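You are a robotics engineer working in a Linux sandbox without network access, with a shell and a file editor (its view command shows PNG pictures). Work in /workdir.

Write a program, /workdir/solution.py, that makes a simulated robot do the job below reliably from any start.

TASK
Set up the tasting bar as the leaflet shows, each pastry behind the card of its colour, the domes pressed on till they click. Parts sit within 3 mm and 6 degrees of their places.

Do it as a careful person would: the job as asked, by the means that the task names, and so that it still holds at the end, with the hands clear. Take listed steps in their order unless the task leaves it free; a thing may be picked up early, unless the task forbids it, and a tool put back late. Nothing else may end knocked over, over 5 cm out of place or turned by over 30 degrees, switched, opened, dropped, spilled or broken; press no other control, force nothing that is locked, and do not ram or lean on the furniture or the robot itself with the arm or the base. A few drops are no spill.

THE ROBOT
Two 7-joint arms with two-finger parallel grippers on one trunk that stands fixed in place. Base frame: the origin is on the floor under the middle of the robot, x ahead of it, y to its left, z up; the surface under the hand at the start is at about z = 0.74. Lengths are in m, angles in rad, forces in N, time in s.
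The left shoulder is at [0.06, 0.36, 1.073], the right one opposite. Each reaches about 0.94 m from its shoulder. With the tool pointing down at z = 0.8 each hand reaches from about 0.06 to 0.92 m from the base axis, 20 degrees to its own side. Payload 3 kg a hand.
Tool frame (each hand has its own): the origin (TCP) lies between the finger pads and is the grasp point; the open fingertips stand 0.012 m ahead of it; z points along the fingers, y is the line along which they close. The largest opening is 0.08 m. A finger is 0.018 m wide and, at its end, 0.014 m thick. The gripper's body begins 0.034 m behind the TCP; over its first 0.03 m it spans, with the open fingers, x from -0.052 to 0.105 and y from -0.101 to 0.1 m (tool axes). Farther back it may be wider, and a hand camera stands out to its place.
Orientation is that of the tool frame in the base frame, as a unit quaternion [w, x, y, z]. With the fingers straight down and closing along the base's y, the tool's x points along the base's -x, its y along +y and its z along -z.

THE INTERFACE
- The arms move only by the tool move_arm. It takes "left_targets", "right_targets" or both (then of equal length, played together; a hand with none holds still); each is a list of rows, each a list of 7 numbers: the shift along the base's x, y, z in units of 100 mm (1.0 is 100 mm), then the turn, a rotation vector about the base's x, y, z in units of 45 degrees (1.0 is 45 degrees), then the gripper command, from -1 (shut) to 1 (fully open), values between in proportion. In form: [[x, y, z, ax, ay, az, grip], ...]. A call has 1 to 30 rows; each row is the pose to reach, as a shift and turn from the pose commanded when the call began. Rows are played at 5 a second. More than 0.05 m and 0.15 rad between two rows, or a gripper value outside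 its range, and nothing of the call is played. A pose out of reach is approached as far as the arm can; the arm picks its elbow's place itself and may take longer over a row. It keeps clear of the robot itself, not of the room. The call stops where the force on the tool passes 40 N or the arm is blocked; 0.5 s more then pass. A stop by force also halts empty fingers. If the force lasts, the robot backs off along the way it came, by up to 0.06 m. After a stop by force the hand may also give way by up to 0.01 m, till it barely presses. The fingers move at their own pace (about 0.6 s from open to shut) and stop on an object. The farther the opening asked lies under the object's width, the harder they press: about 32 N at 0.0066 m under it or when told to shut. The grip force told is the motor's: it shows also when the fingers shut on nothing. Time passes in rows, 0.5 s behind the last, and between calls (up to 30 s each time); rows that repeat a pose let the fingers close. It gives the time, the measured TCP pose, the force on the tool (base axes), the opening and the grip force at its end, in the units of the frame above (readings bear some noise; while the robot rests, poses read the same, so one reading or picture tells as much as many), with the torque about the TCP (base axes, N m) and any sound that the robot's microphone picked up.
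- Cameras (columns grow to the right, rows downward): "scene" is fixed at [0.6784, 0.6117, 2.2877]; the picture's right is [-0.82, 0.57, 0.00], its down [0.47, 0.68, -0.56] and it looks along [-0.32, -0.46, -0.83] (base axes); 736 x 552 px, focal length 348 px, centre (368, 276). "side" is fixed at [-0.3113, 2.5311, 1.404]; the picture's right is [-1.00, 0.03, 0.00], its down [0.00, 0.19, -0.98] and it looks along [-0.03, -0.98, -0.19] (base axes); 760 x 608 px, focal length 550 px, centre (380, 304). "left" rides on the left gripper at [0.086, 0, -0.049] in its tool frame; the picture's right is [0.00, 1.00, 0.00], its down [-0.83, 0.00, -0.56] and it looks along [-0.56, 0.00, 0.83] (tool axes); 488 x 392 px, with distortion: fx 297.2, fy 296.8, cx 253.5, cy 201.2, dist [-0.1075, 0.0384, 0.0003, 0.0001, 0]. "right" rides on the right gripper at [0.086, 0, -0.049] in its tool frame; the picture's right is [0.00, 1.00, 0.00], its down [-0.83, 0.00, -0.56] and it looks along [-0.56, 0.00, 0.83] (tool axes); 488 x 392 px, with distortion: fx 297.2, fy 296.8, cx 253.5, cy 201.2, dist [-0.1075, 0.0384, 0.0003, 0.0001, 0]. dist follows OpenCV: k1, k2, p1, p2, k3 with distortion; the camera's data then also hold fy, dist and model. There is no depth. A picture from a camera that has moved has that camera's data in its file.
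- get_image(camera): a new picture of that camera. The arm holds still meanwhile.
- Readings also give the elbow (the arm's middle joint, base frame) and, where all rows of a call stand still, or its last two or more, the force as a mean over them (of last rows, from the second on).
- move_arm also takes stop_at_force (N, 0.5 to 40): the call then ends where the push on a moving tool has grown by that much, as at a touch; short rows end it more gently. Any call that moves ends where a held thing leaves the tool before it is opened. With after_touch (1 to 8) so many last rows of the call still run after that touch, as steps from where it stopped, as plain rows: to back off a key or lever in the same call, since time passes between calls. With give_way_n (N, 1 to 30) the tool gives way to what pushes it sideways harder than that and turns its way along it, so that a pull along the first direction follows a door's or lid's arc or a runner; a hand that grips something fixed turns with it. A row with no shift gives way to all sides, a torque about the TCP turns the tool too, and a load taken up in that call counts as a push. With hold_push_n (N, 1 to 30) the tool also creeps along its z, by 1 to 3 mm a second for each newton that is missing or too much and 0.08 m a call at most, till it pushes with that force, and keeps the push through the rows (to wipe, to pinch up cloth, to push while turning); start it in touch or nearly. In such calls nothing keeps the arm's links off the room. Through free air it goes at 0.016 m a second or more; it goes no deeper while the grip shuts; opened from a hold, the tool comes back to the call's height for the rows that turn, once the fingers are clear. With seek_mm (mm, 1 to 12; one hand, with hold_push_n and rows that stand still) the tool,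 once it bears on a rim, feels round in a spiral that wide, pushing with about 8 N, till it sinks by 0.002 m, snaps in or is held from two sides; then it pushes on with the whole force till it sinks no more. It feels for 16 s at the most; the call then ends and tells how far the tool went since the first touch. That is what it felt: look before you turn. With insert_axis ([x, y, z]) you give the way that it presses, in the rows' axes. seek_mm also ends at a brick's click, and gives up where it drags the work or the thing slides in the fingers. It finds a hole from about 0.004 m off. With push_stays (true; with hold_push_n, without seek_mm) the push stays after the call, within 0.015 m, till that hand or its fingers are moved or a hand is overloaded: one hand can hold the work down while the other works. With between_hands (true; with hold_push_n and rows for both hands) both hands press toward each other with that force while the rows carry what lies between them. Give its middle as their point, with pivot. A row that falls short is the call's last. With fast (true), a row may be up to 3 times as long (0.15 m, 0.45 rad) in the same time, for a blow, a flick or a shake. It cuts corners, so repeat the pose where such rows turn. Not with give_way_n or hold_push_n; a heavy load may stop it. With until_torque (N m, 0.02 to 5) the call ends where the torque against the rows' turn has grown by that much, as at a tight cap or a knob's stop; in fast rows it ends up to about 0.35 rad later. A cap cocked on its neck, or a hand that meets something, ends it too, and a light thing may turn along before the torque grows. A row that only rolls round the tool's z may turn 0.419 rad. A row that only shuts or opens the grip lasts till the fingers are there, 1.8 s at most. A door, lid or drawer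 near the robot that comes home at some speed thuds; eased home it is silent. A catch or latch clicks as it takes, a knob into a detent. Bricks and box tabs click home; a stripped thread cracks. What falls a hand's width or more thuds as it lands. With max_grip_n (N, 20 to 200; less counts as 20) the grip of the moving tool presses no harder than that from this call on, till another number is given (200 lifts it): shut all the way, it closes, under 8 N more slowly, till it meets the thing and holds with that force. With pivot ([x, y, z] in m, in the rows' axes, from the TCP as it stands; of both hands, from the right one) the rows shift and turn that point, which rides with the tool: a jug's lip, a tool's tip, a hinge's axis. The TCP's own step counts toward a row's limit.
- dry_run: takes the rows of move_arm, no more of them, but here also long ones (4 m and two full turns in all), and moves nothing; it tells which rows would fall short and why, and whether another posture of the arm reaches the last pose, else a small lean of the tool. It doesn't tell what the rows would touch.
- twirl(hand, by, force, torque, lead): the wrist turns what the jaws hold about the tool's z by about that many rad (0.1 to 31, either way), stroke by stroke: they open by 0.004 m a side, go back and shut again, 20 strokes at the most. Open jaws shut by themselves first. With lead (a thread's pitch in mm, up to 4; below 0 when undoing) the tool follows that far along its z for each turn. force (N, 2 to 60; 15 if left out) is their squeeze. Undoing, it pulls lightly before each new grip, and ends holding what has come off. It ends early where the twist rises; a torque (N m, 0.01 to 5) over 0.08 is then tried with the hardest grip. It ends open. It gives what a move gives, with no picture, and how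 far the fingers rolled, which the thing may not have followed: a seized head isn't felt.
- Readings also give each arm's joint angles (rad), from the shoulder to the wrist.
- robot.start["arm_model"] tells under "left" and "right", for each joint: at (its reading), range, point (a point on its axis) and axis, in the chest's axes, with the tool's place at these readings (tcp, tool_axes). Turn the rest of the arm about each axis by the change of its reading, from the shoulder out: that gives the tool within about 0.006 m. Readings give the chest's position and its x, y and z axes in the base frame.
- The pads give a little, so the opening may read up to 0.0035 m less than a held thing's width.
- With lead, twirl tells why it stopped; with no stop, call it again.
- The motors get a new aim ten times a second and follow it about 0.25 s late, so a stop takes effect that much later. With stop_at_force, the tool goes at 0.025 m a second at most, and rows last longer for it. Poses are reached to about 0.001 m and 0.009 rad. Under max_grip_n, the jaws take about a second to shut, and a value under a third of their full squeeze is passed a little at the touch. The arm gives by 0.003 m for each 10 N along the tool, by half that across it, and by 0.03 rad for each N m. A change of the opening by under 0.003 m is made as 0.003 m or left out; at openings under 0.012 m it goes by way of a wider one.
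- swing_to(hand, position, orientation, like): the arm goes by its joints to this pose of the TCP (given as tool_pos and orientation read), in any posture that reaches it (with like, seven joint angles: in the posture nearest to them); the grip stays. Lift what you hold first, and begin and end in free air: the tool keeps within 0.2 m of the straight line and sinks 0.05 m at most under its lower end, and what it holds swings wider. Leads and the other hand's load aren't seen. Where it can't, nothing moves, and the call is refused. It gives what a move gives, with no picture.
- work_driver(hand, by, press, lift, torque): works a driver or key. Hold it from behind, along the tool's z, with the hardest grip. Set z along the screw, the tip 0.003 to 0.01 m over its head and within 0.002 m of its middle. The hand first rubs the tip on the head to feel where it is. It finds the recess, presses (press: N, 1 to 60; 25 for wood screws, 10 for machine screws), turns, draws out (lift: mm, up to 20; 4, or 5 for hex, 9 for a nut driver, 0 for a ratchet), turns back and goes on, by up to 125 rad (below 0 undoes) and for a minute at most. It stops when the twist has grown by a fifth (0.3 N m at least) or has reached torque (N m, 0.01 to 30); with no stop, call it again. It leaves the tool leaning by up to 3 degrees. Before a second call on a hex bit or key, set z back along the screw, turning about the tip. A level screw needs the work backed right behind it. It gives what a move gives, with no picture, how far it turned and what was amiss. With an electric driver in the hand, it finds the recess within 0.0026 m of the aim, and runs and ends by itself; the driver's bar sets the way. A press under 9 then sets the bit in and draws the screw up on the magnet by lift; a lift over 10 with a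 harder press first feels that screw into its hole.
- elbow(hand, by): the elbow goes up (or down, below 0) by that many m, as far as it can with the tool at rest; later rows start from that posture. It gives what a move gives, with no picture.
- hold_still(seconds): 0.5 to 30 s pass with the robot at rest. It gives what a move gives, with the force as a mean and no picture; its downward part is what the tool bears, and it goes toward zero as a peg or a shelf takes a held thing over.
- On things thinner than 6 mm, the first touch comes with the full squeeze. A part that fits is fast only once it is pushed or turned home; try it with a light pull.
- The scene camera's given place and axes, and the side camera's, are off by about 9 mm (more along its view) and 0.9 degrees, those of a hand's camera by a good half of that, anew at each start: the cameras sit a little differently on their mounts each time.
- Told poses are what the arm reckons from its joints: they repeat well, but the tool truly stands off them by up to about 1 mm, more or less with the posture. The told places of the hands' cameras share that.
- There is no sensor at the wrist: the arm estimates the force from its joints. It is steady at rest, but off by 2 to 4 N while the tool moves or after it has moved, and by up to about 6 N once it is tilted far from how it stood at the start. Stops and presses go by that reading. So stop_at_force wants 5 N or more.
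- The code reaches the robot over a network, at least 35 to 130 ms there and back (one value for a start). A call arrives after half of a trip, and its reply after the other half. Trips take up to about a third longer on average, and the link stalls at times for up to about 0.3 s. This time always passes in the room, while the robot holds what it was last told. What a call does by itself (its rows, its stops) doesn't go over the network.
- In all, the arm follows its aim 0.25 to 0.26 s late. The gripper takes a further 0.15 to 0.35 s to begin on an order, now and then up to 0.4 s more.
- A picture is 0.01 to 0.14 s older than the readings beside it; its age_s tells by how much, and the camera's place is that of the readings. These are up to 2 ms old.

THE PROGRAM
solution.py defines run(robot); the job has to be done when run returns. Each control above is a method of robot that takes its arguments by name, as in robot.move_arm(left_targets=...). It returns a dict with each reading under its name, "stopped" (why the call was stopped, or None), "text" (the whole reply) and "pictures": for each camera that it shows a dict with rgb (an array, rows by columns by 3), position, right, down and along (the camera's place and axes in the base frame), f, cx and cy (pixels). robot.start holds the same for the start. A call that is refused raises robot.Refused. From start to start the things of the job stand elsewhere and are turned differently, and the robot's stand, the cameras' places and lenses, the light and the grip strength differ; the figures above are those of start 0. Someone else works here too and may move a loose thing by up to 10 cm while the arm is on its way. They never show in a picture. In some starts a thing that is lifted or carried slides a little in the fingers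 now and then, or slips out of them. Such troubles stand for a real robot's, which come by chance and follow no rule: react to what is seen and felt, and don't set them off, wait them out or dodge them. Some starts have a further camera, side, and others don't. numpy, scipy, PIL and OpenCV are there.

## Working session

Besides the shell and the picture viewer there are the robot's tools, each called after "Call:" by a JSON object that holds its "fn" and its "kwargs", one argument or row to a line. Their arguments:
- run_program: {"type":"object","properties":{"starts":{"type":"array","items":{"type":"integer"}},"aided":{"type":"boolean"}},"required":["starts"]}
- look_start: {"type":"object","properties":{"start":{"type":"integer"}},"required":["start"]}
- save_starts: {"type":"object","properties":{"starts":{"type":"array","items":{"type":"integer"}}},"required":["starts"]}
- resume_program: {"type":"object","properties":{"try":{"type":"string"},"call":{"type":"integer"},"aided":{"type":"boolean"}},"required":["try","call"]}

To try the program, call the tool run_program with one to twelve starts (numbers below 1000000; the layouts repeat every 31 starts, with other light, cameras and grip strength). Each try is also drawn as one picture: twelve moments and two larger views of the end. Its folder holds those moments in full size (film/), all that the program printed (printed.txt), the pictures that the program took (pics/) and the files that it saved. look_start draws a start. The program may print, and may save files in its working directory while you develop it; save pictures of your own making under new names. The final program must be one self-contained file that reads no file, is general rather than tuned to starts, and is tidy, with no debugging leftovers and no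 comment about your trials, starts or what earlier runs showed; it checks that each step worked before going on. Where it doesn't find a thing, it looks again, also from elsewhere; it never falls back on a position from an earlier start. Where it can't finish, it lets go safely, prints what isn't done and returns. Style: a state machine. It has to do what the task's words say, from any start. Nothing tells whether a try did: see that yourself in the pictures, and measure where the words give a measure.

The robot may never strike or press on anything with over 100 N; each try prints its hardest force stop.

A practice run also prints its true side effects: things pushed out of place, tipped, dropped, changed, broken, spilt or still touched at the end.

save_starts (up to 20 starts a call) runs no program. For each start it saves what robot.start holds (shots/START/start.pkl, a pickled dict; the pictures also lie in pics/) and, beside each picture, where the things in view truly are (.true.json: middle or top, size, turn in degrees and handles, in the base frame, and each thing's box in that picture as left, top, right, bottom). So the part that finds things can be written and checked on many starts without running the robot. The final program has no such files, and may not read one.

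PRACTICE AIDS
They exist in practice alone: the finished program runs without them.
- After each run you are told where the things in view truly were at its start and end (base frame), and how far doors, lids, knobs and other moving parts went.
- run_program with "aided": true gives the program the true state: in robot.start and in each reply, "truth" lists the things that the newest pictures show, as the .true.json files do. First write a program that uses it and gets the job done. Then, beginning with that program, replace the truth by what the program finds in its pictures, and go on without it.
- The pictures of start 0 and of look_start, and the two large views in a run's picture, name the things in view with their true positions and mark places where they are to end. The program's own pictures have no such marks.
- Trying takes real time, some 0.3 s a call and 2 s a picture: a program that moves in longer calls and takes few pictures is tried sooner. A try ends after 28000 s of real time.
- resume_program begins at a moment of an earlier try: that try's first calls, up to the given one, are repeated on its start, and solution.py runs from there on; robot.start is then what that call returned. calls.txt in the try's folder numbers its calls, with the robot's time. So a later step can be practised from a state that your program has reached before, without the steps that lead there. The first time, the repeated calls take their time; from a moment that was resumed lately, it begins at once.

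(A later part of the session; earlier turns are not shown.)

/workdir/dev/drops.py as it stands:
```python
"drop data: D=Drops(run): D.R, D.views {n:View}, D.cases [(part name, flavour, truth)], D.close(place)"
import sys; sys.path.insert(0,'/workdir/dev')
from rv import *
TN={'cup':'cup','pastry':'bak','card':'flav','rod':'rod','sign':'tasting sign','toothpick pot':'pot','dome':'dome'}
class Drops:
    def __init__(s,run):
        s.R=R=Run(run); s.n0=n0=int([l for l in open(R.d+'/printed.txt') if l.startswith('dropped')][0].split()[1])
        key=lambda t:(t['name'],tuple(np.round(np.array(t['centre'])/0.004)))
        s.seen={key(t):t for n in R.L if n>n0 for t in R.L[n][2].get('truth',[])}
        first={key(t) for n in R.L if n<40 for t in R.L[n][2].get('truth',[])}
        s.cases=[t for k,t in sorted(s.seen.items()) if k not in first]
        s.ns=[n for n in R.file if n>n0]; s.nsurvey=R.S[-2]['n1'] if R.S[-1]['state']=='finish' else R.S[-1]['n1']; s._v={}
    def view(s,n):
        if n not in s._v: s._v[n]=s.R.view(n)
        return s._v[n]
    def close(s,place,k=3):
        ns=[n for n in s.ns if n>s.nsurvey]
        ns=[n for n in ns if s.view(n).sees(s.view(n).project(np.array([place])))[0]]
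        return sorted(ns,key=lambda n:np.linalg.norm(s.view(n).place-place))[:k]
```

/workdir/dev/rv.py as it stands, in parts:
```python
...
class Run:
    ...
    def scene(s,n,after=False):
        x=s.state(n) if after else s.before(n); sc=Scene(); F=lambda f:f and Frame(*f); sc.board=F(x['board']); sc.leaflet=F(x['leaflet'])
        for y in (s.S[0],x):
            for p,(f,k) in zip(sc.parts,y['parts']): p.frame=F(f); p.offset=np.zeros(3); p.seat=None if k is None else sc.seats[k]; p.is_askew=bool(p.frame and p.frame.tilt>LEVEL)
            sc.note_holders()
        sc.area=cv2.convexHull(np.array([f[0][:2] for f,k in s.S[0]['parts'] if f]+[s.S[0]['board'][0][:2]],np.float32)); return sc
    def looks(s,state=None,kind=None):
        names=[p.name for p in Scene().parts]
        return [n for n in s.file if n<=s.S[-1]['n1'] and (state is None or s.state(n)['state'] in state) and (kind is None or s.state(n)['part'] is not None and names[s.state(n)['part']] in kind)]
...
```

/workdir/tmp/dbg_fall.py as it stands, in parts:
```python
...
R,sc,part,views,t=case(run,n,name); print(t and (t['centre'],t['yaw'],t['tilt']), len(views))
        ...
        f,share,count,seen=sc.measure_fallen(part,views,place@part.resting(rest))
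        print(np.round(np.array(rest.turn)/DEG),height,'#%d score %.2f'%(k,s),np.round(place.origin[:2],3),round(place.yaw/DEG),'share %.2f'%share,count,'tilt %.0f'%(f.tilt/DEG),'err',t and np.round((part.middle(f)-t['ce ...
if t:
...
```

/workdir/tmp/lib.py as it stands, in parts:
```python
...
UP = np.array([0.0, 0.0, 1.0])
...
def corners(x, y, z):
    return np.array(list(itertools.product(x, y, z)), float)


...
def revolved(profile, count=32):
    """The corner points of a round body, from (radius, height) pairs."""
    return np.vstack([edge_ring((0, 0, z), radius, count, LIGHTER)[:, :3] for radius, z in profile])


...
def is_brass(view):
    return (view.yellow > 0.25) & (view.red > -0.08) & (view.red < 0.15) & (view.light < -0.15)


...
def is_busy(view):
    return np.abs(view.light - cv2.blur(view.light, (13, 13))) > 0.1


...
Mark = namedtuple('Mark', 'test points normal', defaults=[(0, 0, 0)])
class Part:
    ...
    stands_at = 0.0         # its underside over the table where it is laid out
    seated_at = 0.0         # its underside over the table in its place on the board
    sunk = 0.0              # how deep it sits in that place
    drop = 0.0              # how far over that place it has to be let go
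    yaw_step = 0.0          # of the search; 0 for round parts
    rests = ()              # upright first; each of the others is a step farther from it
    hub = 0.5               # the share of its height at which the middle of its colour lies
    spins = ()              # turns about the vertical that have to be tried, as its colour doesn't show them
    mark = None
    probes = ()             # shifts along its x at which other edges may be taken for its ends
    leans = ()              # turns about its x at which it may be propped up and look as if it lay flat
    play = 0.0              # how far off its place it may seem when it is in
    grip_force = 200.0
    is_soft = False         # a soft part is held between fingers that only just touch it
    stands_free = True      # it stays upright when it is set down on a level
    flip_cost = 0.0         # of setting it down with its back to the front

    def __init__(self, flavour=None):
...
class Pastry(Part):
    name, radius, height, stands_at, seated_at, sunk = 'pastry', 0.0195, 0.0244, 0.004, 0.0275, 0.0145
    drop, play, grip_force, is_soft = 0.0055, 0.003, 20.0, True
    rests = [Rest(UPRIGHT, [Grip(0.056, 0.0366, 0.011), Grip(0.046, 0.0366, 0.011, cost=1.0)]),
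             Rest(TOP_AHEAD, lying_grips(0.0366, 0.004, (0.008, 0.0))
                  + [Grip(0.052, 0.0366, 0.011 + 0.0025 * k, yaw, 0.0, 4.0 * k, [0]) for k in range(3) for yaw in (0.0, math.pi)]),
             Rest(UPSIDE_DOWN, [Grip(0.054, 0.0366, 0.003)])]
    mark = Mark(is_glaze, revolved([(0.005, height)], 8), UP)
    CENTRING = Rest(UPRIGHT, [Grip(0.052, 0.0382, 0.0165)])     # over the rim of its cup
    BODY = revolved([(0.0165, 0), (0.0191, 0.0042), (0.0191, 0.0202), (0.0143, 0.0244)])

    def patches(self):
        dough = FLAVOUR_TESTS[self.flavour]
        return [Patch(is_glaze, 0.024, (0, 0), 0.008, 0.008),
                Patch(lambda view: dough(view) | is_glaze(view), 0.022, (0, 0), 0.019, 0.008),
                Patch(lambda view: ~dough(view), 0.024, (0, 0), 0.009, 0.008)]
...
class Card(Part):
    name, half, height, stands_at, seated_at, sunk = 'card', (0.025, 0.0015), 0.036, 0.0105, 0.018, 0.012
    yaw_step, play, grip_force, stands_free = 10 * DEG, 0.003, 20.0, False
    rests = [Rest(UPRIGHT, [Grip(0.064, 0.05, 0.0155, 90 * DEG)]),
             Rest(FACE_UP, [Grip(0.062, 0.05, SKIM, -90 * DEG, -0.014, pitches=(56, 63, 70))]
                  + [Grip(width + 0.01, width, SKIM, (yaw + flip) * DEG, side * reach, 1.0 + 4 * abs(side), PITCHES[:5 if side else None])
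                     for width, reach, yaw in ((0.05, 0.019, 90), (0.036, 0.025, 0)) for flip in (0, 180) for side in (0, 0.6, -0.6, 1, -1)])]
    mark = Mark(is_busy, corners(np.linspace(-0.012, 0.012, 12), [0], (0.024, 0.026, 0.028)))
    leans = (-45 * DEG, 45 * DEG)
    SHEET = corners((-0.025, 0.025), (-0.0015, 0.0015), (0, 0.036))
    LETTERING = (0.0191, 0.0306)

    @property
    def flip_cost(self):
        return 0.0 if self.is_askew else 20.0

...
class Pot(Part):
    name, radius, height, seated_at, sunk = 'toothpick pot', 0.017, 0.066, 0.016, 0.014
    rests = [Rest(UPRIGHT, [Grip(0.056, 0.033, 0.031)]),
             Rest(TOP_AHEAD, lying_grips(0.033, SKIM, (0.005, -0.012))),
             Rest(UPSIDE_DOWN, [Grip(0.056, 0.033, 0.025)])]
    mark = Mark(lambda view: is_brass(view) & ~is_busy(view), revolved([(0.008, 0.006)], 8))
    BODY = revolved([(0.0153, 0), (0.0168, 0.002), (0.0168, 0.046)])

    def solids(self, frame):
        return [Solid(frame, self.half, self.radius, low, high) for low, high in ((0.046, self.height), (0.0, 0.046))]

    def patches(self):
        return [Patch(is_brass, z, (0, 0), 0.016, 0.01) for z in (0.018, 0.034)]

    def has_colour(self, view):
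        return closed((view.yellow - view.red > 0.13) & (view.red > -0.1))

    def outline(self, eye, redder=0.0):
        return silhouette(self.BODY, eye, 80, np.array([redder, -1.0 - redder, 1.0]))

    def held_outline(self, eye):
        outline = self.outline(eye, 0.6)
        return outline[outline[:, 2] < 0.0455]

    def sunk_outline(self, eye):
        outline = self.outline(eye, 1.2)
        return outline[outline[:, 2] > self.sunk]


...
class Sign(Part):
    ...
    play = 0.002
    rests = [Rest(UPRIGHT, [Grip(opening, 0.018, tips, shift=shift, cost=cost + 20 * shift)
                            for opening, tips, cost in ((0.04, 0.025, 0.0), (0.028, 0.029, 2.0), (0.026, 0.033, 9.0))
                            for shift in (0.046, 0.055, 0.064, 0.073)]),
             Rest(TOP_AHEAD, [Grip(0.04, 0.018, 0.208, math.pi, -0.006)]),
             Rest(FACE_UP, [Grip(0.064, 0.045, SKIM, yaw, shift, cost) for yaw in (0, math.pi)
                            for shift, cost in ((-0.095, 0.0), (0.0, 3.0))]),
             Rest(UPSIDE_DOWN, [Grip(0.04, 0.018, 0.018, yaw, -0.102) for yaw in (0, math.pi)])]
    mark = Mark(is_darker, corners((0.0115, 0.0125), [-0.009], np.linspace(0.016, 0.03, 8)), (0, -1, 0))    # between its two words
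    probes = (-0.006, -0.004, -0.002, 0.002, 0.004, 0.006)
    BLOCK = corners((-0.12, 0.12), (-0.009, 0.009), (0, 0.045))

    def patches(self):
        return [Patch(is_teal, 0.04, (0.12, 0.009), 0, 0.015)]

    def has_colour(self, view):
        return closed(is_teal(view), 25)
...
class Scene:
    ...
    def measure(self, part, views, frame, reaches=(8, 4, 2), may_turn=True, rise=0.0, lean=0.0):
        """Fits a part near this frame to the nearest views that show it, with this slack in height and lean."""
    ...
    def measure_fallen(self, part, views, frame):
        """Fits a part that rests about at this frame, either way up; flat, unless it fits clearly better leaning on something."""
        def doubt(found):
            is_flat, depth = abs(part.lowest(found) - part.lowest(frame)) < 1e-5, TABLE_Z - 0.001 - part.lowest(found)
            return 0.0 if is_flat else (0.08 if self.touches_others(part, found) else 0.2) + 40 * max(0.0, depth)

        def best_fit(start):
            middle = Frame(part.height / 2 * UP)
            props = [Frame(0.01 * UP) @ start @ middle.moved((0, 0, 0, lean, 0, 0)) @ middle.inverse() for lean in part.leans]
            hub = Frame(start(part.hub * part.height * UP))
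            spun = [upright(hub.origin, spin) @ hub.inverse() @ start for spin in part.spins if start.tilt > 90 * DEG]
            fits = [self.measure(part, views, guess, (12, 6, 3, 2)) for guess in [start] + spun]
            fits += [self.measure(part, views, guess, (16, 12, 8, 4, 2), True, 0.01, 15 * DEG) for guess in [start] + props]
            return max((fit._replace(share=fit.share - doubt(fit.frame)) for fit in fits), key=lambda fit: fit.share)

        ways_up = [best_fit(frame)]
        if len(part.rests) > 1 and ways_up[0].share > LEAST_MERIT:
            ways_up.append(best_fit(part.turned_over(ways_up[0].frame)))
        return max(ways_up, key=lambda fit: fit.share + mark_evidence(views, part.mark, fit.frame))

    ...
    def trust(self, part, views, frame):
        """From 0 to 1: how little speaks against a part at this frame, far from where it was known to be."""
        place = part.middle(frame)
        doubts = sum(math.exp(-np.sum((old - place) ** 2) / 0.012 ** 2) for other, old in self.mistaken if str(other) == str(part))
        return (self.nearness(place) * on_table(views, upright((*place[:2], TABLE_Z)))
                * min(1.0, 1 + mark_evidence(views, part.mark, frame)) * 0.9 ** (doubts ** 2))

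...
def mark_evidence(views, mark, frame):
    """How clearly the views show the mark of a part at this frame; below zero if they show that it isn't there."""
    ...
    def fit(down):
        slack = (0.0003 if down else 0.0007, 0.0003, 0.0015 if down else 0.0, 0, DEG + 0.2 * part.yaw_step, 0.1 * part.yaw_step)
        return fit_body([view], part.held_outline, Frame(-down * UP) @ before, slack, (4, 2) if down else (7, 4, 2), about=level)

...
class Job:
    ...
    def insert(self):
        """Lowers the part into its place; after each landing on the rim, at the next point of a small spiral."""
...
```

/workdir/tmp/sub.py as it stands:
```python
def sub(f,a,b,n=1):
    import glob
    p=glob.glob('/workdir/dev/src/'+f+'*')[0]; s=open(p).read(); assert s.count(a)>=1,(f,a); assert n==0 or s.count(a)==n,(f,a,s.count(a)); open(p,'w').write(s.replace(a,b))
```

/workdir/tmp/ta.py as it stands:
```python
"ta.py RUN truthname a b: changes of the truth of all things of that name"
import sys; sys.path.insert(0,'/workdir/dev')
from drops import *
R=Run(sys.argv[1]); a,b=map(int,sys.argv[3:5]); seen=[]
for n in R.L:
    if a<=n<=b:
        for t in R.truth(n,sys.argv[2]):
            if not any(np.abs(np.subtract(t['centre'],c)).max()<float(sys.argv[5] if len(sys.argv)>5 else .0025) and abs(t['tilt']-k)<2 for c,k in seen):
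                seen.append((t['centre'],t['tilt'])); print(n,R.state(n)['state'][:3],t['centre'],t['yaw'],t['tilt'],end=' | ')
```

View /workdir/tmp/a.png

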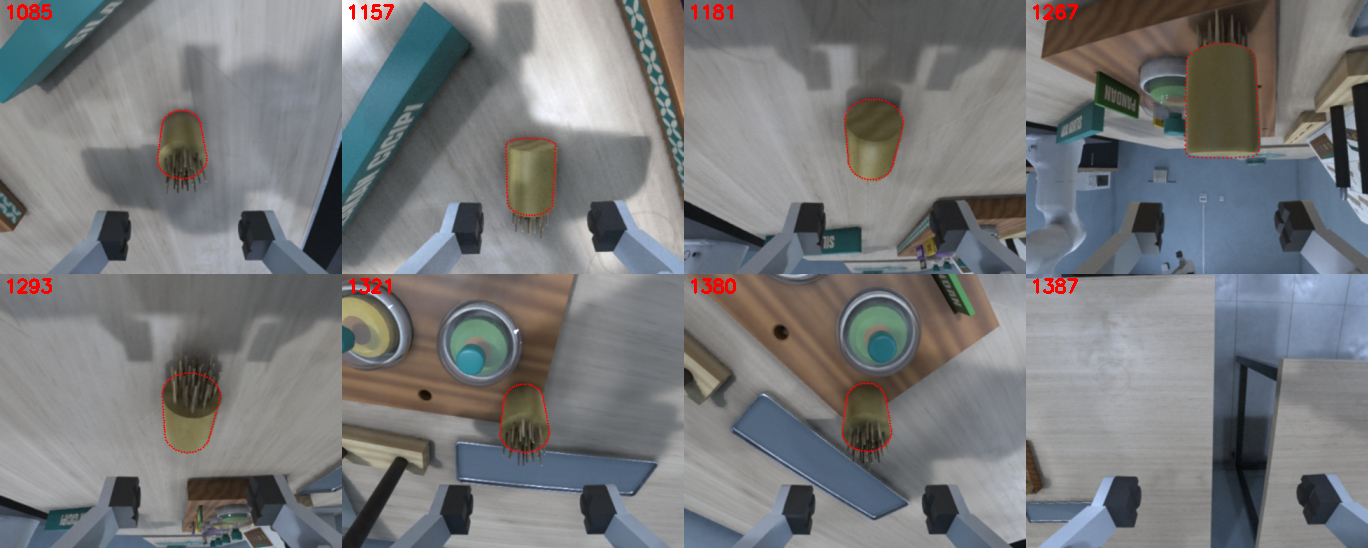

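```bash
cd /workdir; cat > tmp/e.py <<'E'
from sub import sub
sub('25','    mark = None\n','    marks = ()\n')
sub('25','mark = Mark(is_glaze, revolved([(0.005, height)], 8), UP)','marks = [Mark(is_glaze, revolved([(0.005, height)], 8), UP)]')
sub('25','mark = Mark(is_busy, corners(np.linspace(-0.012, 0.012, 12), [0], (0.024, 0.026, 0.028)))','marks = [Mark(is_busy, corners(np.linspace(-0.012, 0.012, 12), [0], (0.024, 0.026, 0.028)))]')
sub('25','mark = Mark(lambda view: is_brass(view) & ~is_busy(view), revolved([(0.008, 0.006)], 8))','''marks = [Mark(lambda view: is_brass(view) & ~is_busy(view), revolved([(0.008, 0.006)], 8)),
             Mark(is_busy, revolved([(0.004, 0.053), (0.008, 0.056)], 12), UP)]''')
sub('25','mark = Mark(is_darker, corners((0.0115, 0.0125), [-0.009], np.linspace(0.016, 0.03, 8)), (0, -1, 0))    #','marks = [Mark(is_darker, corners((0.0115, 0.0125), [-0.009], np.linspace(0.016, 0.03, 8)), (0, -1, 0))]    #')
sub('30','fit.share + mark_evidence(views, part.mark, fit.frame))','fit.share + sum(mark_evidence(views, mark, fit.frame) for mark in part.marks))')
sub('30','min(1.0, 1 + mark_evidence(views, part.mark, frame))','min(1.0, 1 + sum(mark_evidence(views, mark, frame) for mark in part.marks))')
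E
(cd tmp; python3 e.py); sed -i 's/mark_evidence(views,part.mark,f)/sum(mark_evidence(views,m,f) for m in part.marks)/' tmp/dbg_fall.py; grep " brown_card" runs/051_start106/trace.txt | grep -v "carry > AIM\|release >" | cut -c1-110 | head -12; python3 tmp/ta.py 051_start106 "brown flav" 500 1100 .02; echo; grep "survey > .* toothpick" runs/051_start*/trace.txt | cut -c1-42 | tr '\n' ' '; cat > tmp/q.py <<'E'
import sys; sys.path.insert(0,'/workdir/dev')
from drops import *
o0=Pot.outline
for run,ns in [('051_start106',[1321,1380])]+[(r,None) for r in ('049_start100','049_start101','049_start103','049_start104','049_start112','049_start120','042_start32','042_start34','042_start36','048_start35')]:
    R=Run(run); ns=ns or R.looks(['approach'],['toothpick pot'])[-1:]
    for n in ns:
        sc=R.scene(n); p=sc.parts[1]; out=[]
        for r in (0,.3,.6,1.2):
            Pot.outline=lambda s,eye,redder=r:o0(s,eye,redder)
            out.append(round(sc.measure(p,[R.view(n)],p.frame).share,2))
        print(run[-3:],out,end='; ')
E
python3 tmp/q.py
```

```text
974 1416 choose > APPROACH brown_card r cost 7 yaw -2>1 pitch -10 Seat
974 1421 approach > GRASP brown_card r M(-0.4,-0.3 0.98 104)
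978 1430 grasp > CARRY brown_card r M(1.2,-0.1 0.73 74) H(0.0,0.0 p0.0 y0.0 0.57 78)
989 1500 survey > SURVEY brown_card r Rdo(0.5,0.2 1.00 158) Rdo(0.8,0.4 1.00 157) Rdo(0.5,0.9 0.96 126) Rdo(1.
1043 1583 survey > CHOOSE brown_card r Rdo(0.6,0.3 1.00 159) Rdo(0.7,0.4 1.00 157) Rdo(0.5,0.9 0.95 124) Rdo(0
1081 1583 choose > CHOOSE brown_card r cost 7 yaw -2>1 pitch -10 Seat
507 aim [0.779, -0.47, 0.768] -92.0 0 | 984 gra [0.779, -0.469, 0.798] -92.0 0 | 986 sur [0.639, -0.328, 0.833] -90.0 0 | 987 sur [0.639, -0.328, 0.788] -90.0 0 | 
runs/051_start100/trace.txt:831 1320 surve runs/051_start105/trace.txt:640 997 survey runs/051_start105/trace.txt:712 1115 surve runs/051_start105/trace.txt:881 1382 surve runs/051_start106/trace.txt:1096 1697 surv runs/051_start106/trace.txt:1205 1871 surv runs/051_start106/trace.txt:1322 2061 surv runs/051_start106/trace.txt:1381 2155 surv runs/051_start106/trace.txt:1470 2292 surv runs/051_start114/trace.txt:914 1467 surve runs/051_start114/trace.txt:984 1575 surve runs/051_start117/trace.txt:1246 1952 surv runs/051_start56/trace.txt:1123 1774 surve runs/051_start56/trace.txt:1230 1939 surve runs/051_start56/trace.txt:1325 2091 surve 106 [0.53, 0.59, 0.6, 0.64]; 106 [0.44, 0.45, 0.47, 0.68]; 100 [0.84, 0.79, 0.72, 0.56]; 101 [0.64, 0.59, 0.53, 0.42]; 103 [0.68, 0.61, 0.6, 0.44]; 104 [0.66, 0.62, 0.55, 0.53]; 112 [0.75, 0.68, 0.59, 0.53]; 120 [0.69, 0.65, 0.54, 0.47]; t32 [0.78, 0.79, 0.72, 0.56]; t34 [0.66, 0.6, 0.5, 0.42]; t36 [0.74, 0.69, 0.62, 0.51]; t35 [0.76, 0.61, 0.55, 0.38]; 
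```

```bash
cd /workdir; wc -l dev/src/*; cat dev/build.sh; cat dev/t_case.py; ls runs | tail -30
```

```text
   105 dev/src/00_head.py
    33 dev/src/02_parts.py
   163 dev/src/05_arm.py
   124 dev/src/10_view.py
   164 dev/src/15_edges.py
   113 dev/src/20_board.py
    43 dev/src/22_leaflet.py
   439 dev/src/25_looks.py
   393 dev/src/30_scene.py
   123 dev/src/35_reach.py
   183 dev/src/40_plan.py
   445 dev/src/50_job.py
  2328 total
#!/bin/bash
# build.sh [experiment.py] : src + experiment + logger ; build.sh final : src only
cd /workdir
if [ "$1" = final ]; then cat dev/src/*.py > solution.py; else cat dev/src/*.py $1 dev/logger.py > solution.py; fi
python3 -m py_compile solution.py
"t_case.py [filter]: logged drop cases: finder and planner"
import sys,time; sys.path.insert(0,'/workdir/dev')
from drops import *
CASES=[('036_start7',5,'dome'),('036_start7',60,'dome'),('037_start10',5,'brown pastry'),('037_start10',70,'brown pastry'),('038_start46',5,'cup'),('038_start46',70,'cup'),
('051_start117',1540,'rod'),('051_start117',1800,'rod'),('051_start117',2160,'rod'),('051_start114',1090,'rod'),('051_start117',1345,'rod'),
]
def case(run,n,name):
    R=Run(run); x=R.state(n); views=[R.view(m) for m in R.file if x['n0']<m<=x['n1']]; sc=R.scene(n); first=R.scene(R.S[0]['n1'],True); sc.holders=first.holders
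    part=next(p for p in sc.parts if str(p)==name and not p.frame); b=R.before(n); rd=R.rd[x['n0']]
    T=[t for m in R.L if m>x['n0'] and m<x['n1']+150 for t in R.truth(m,TN[part.name]) if (part.flavour or '') in t['name'] and not any(q.frame and str(q)==name and np.linalg.norm(q.middle(q.frame)-t['centre'])<.008 for q in sc.parts)]
    return R,sc,part,views,(T[0] if T else None)
if __name__=='__main__':
  for i,(run,n,name) in enumerate(CASES):
    if not any(a==str(i) or a in name or a=='all' for a in sys.argv[1:]): continue
    R,sc,part,views,t=case(run,n,name); t0=time.time(); notes=[]
    sc.parts=[p for p in sc.parts if p.frame or p is part]; nf=sc.note_found; sc.find_missing(views,True); part.frame or (sc.find_missing(views,True,.15),print("(weak)",end="")); f=part.frame
    line='%d %s %s truth %s: '%(i,run[1:3]+'_'+run[9:],name,t and (t['centre'],t['tilt']))
    line+='t%.0f err%s'%(f.tilt/DEG,t and np.round((part.middle(f)-t['centre'])*1e3).astype(int).tolist()) if f else 'NOT FOUND'
    line+=' %.0fs'%(time.time()-t0)
    if f and not part.seat:
        arms=fake_arms(R); seat=next(s for s in sc.open_seats() if s.takes(part))
        for _ in range(6):
            jobs=[(part,seat)]; pl=next_plan(sc,arms,jobs,[]) or clearing_plan(sc,arms,jobs,[p for p in sc.parts if p.frame and not p.seat and p.stands_free],[]) or dragging_plan(sc,arms,[part])
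            if not pl: line+=' NO PLAN'; break
            line+=' %s%s%d>%d[%.0f]'%(pl.part.name[:3]+':' if pl.part is not part else '',pl.arm.name[0],round(pl.pick[4]/DEG),round(pl.place[4]/DEG),pl.cost)
            if isinstance(pl.seat,Seat): break
            pl.part.frame=pl.seat.frame; pl.part.is_askew=pl.seat.frame.tilt>.1
    print(line,'%.0fs'%(time.time()-t0),flush=True)
048_start33
048_start35
048_start37
048_start40
048_start56
048_start57
049_start100
049_start101
049_start103
049_start104
049_start105
049_start106
049_start112
049_start114
049_start117
049_start120
049_start122
049_start123
050_start123
051_start100
051_start105
051_start106
051_start114
051_start117
051_start56
052_start200
052_start202
052_start207
052_start210
053_start100
```

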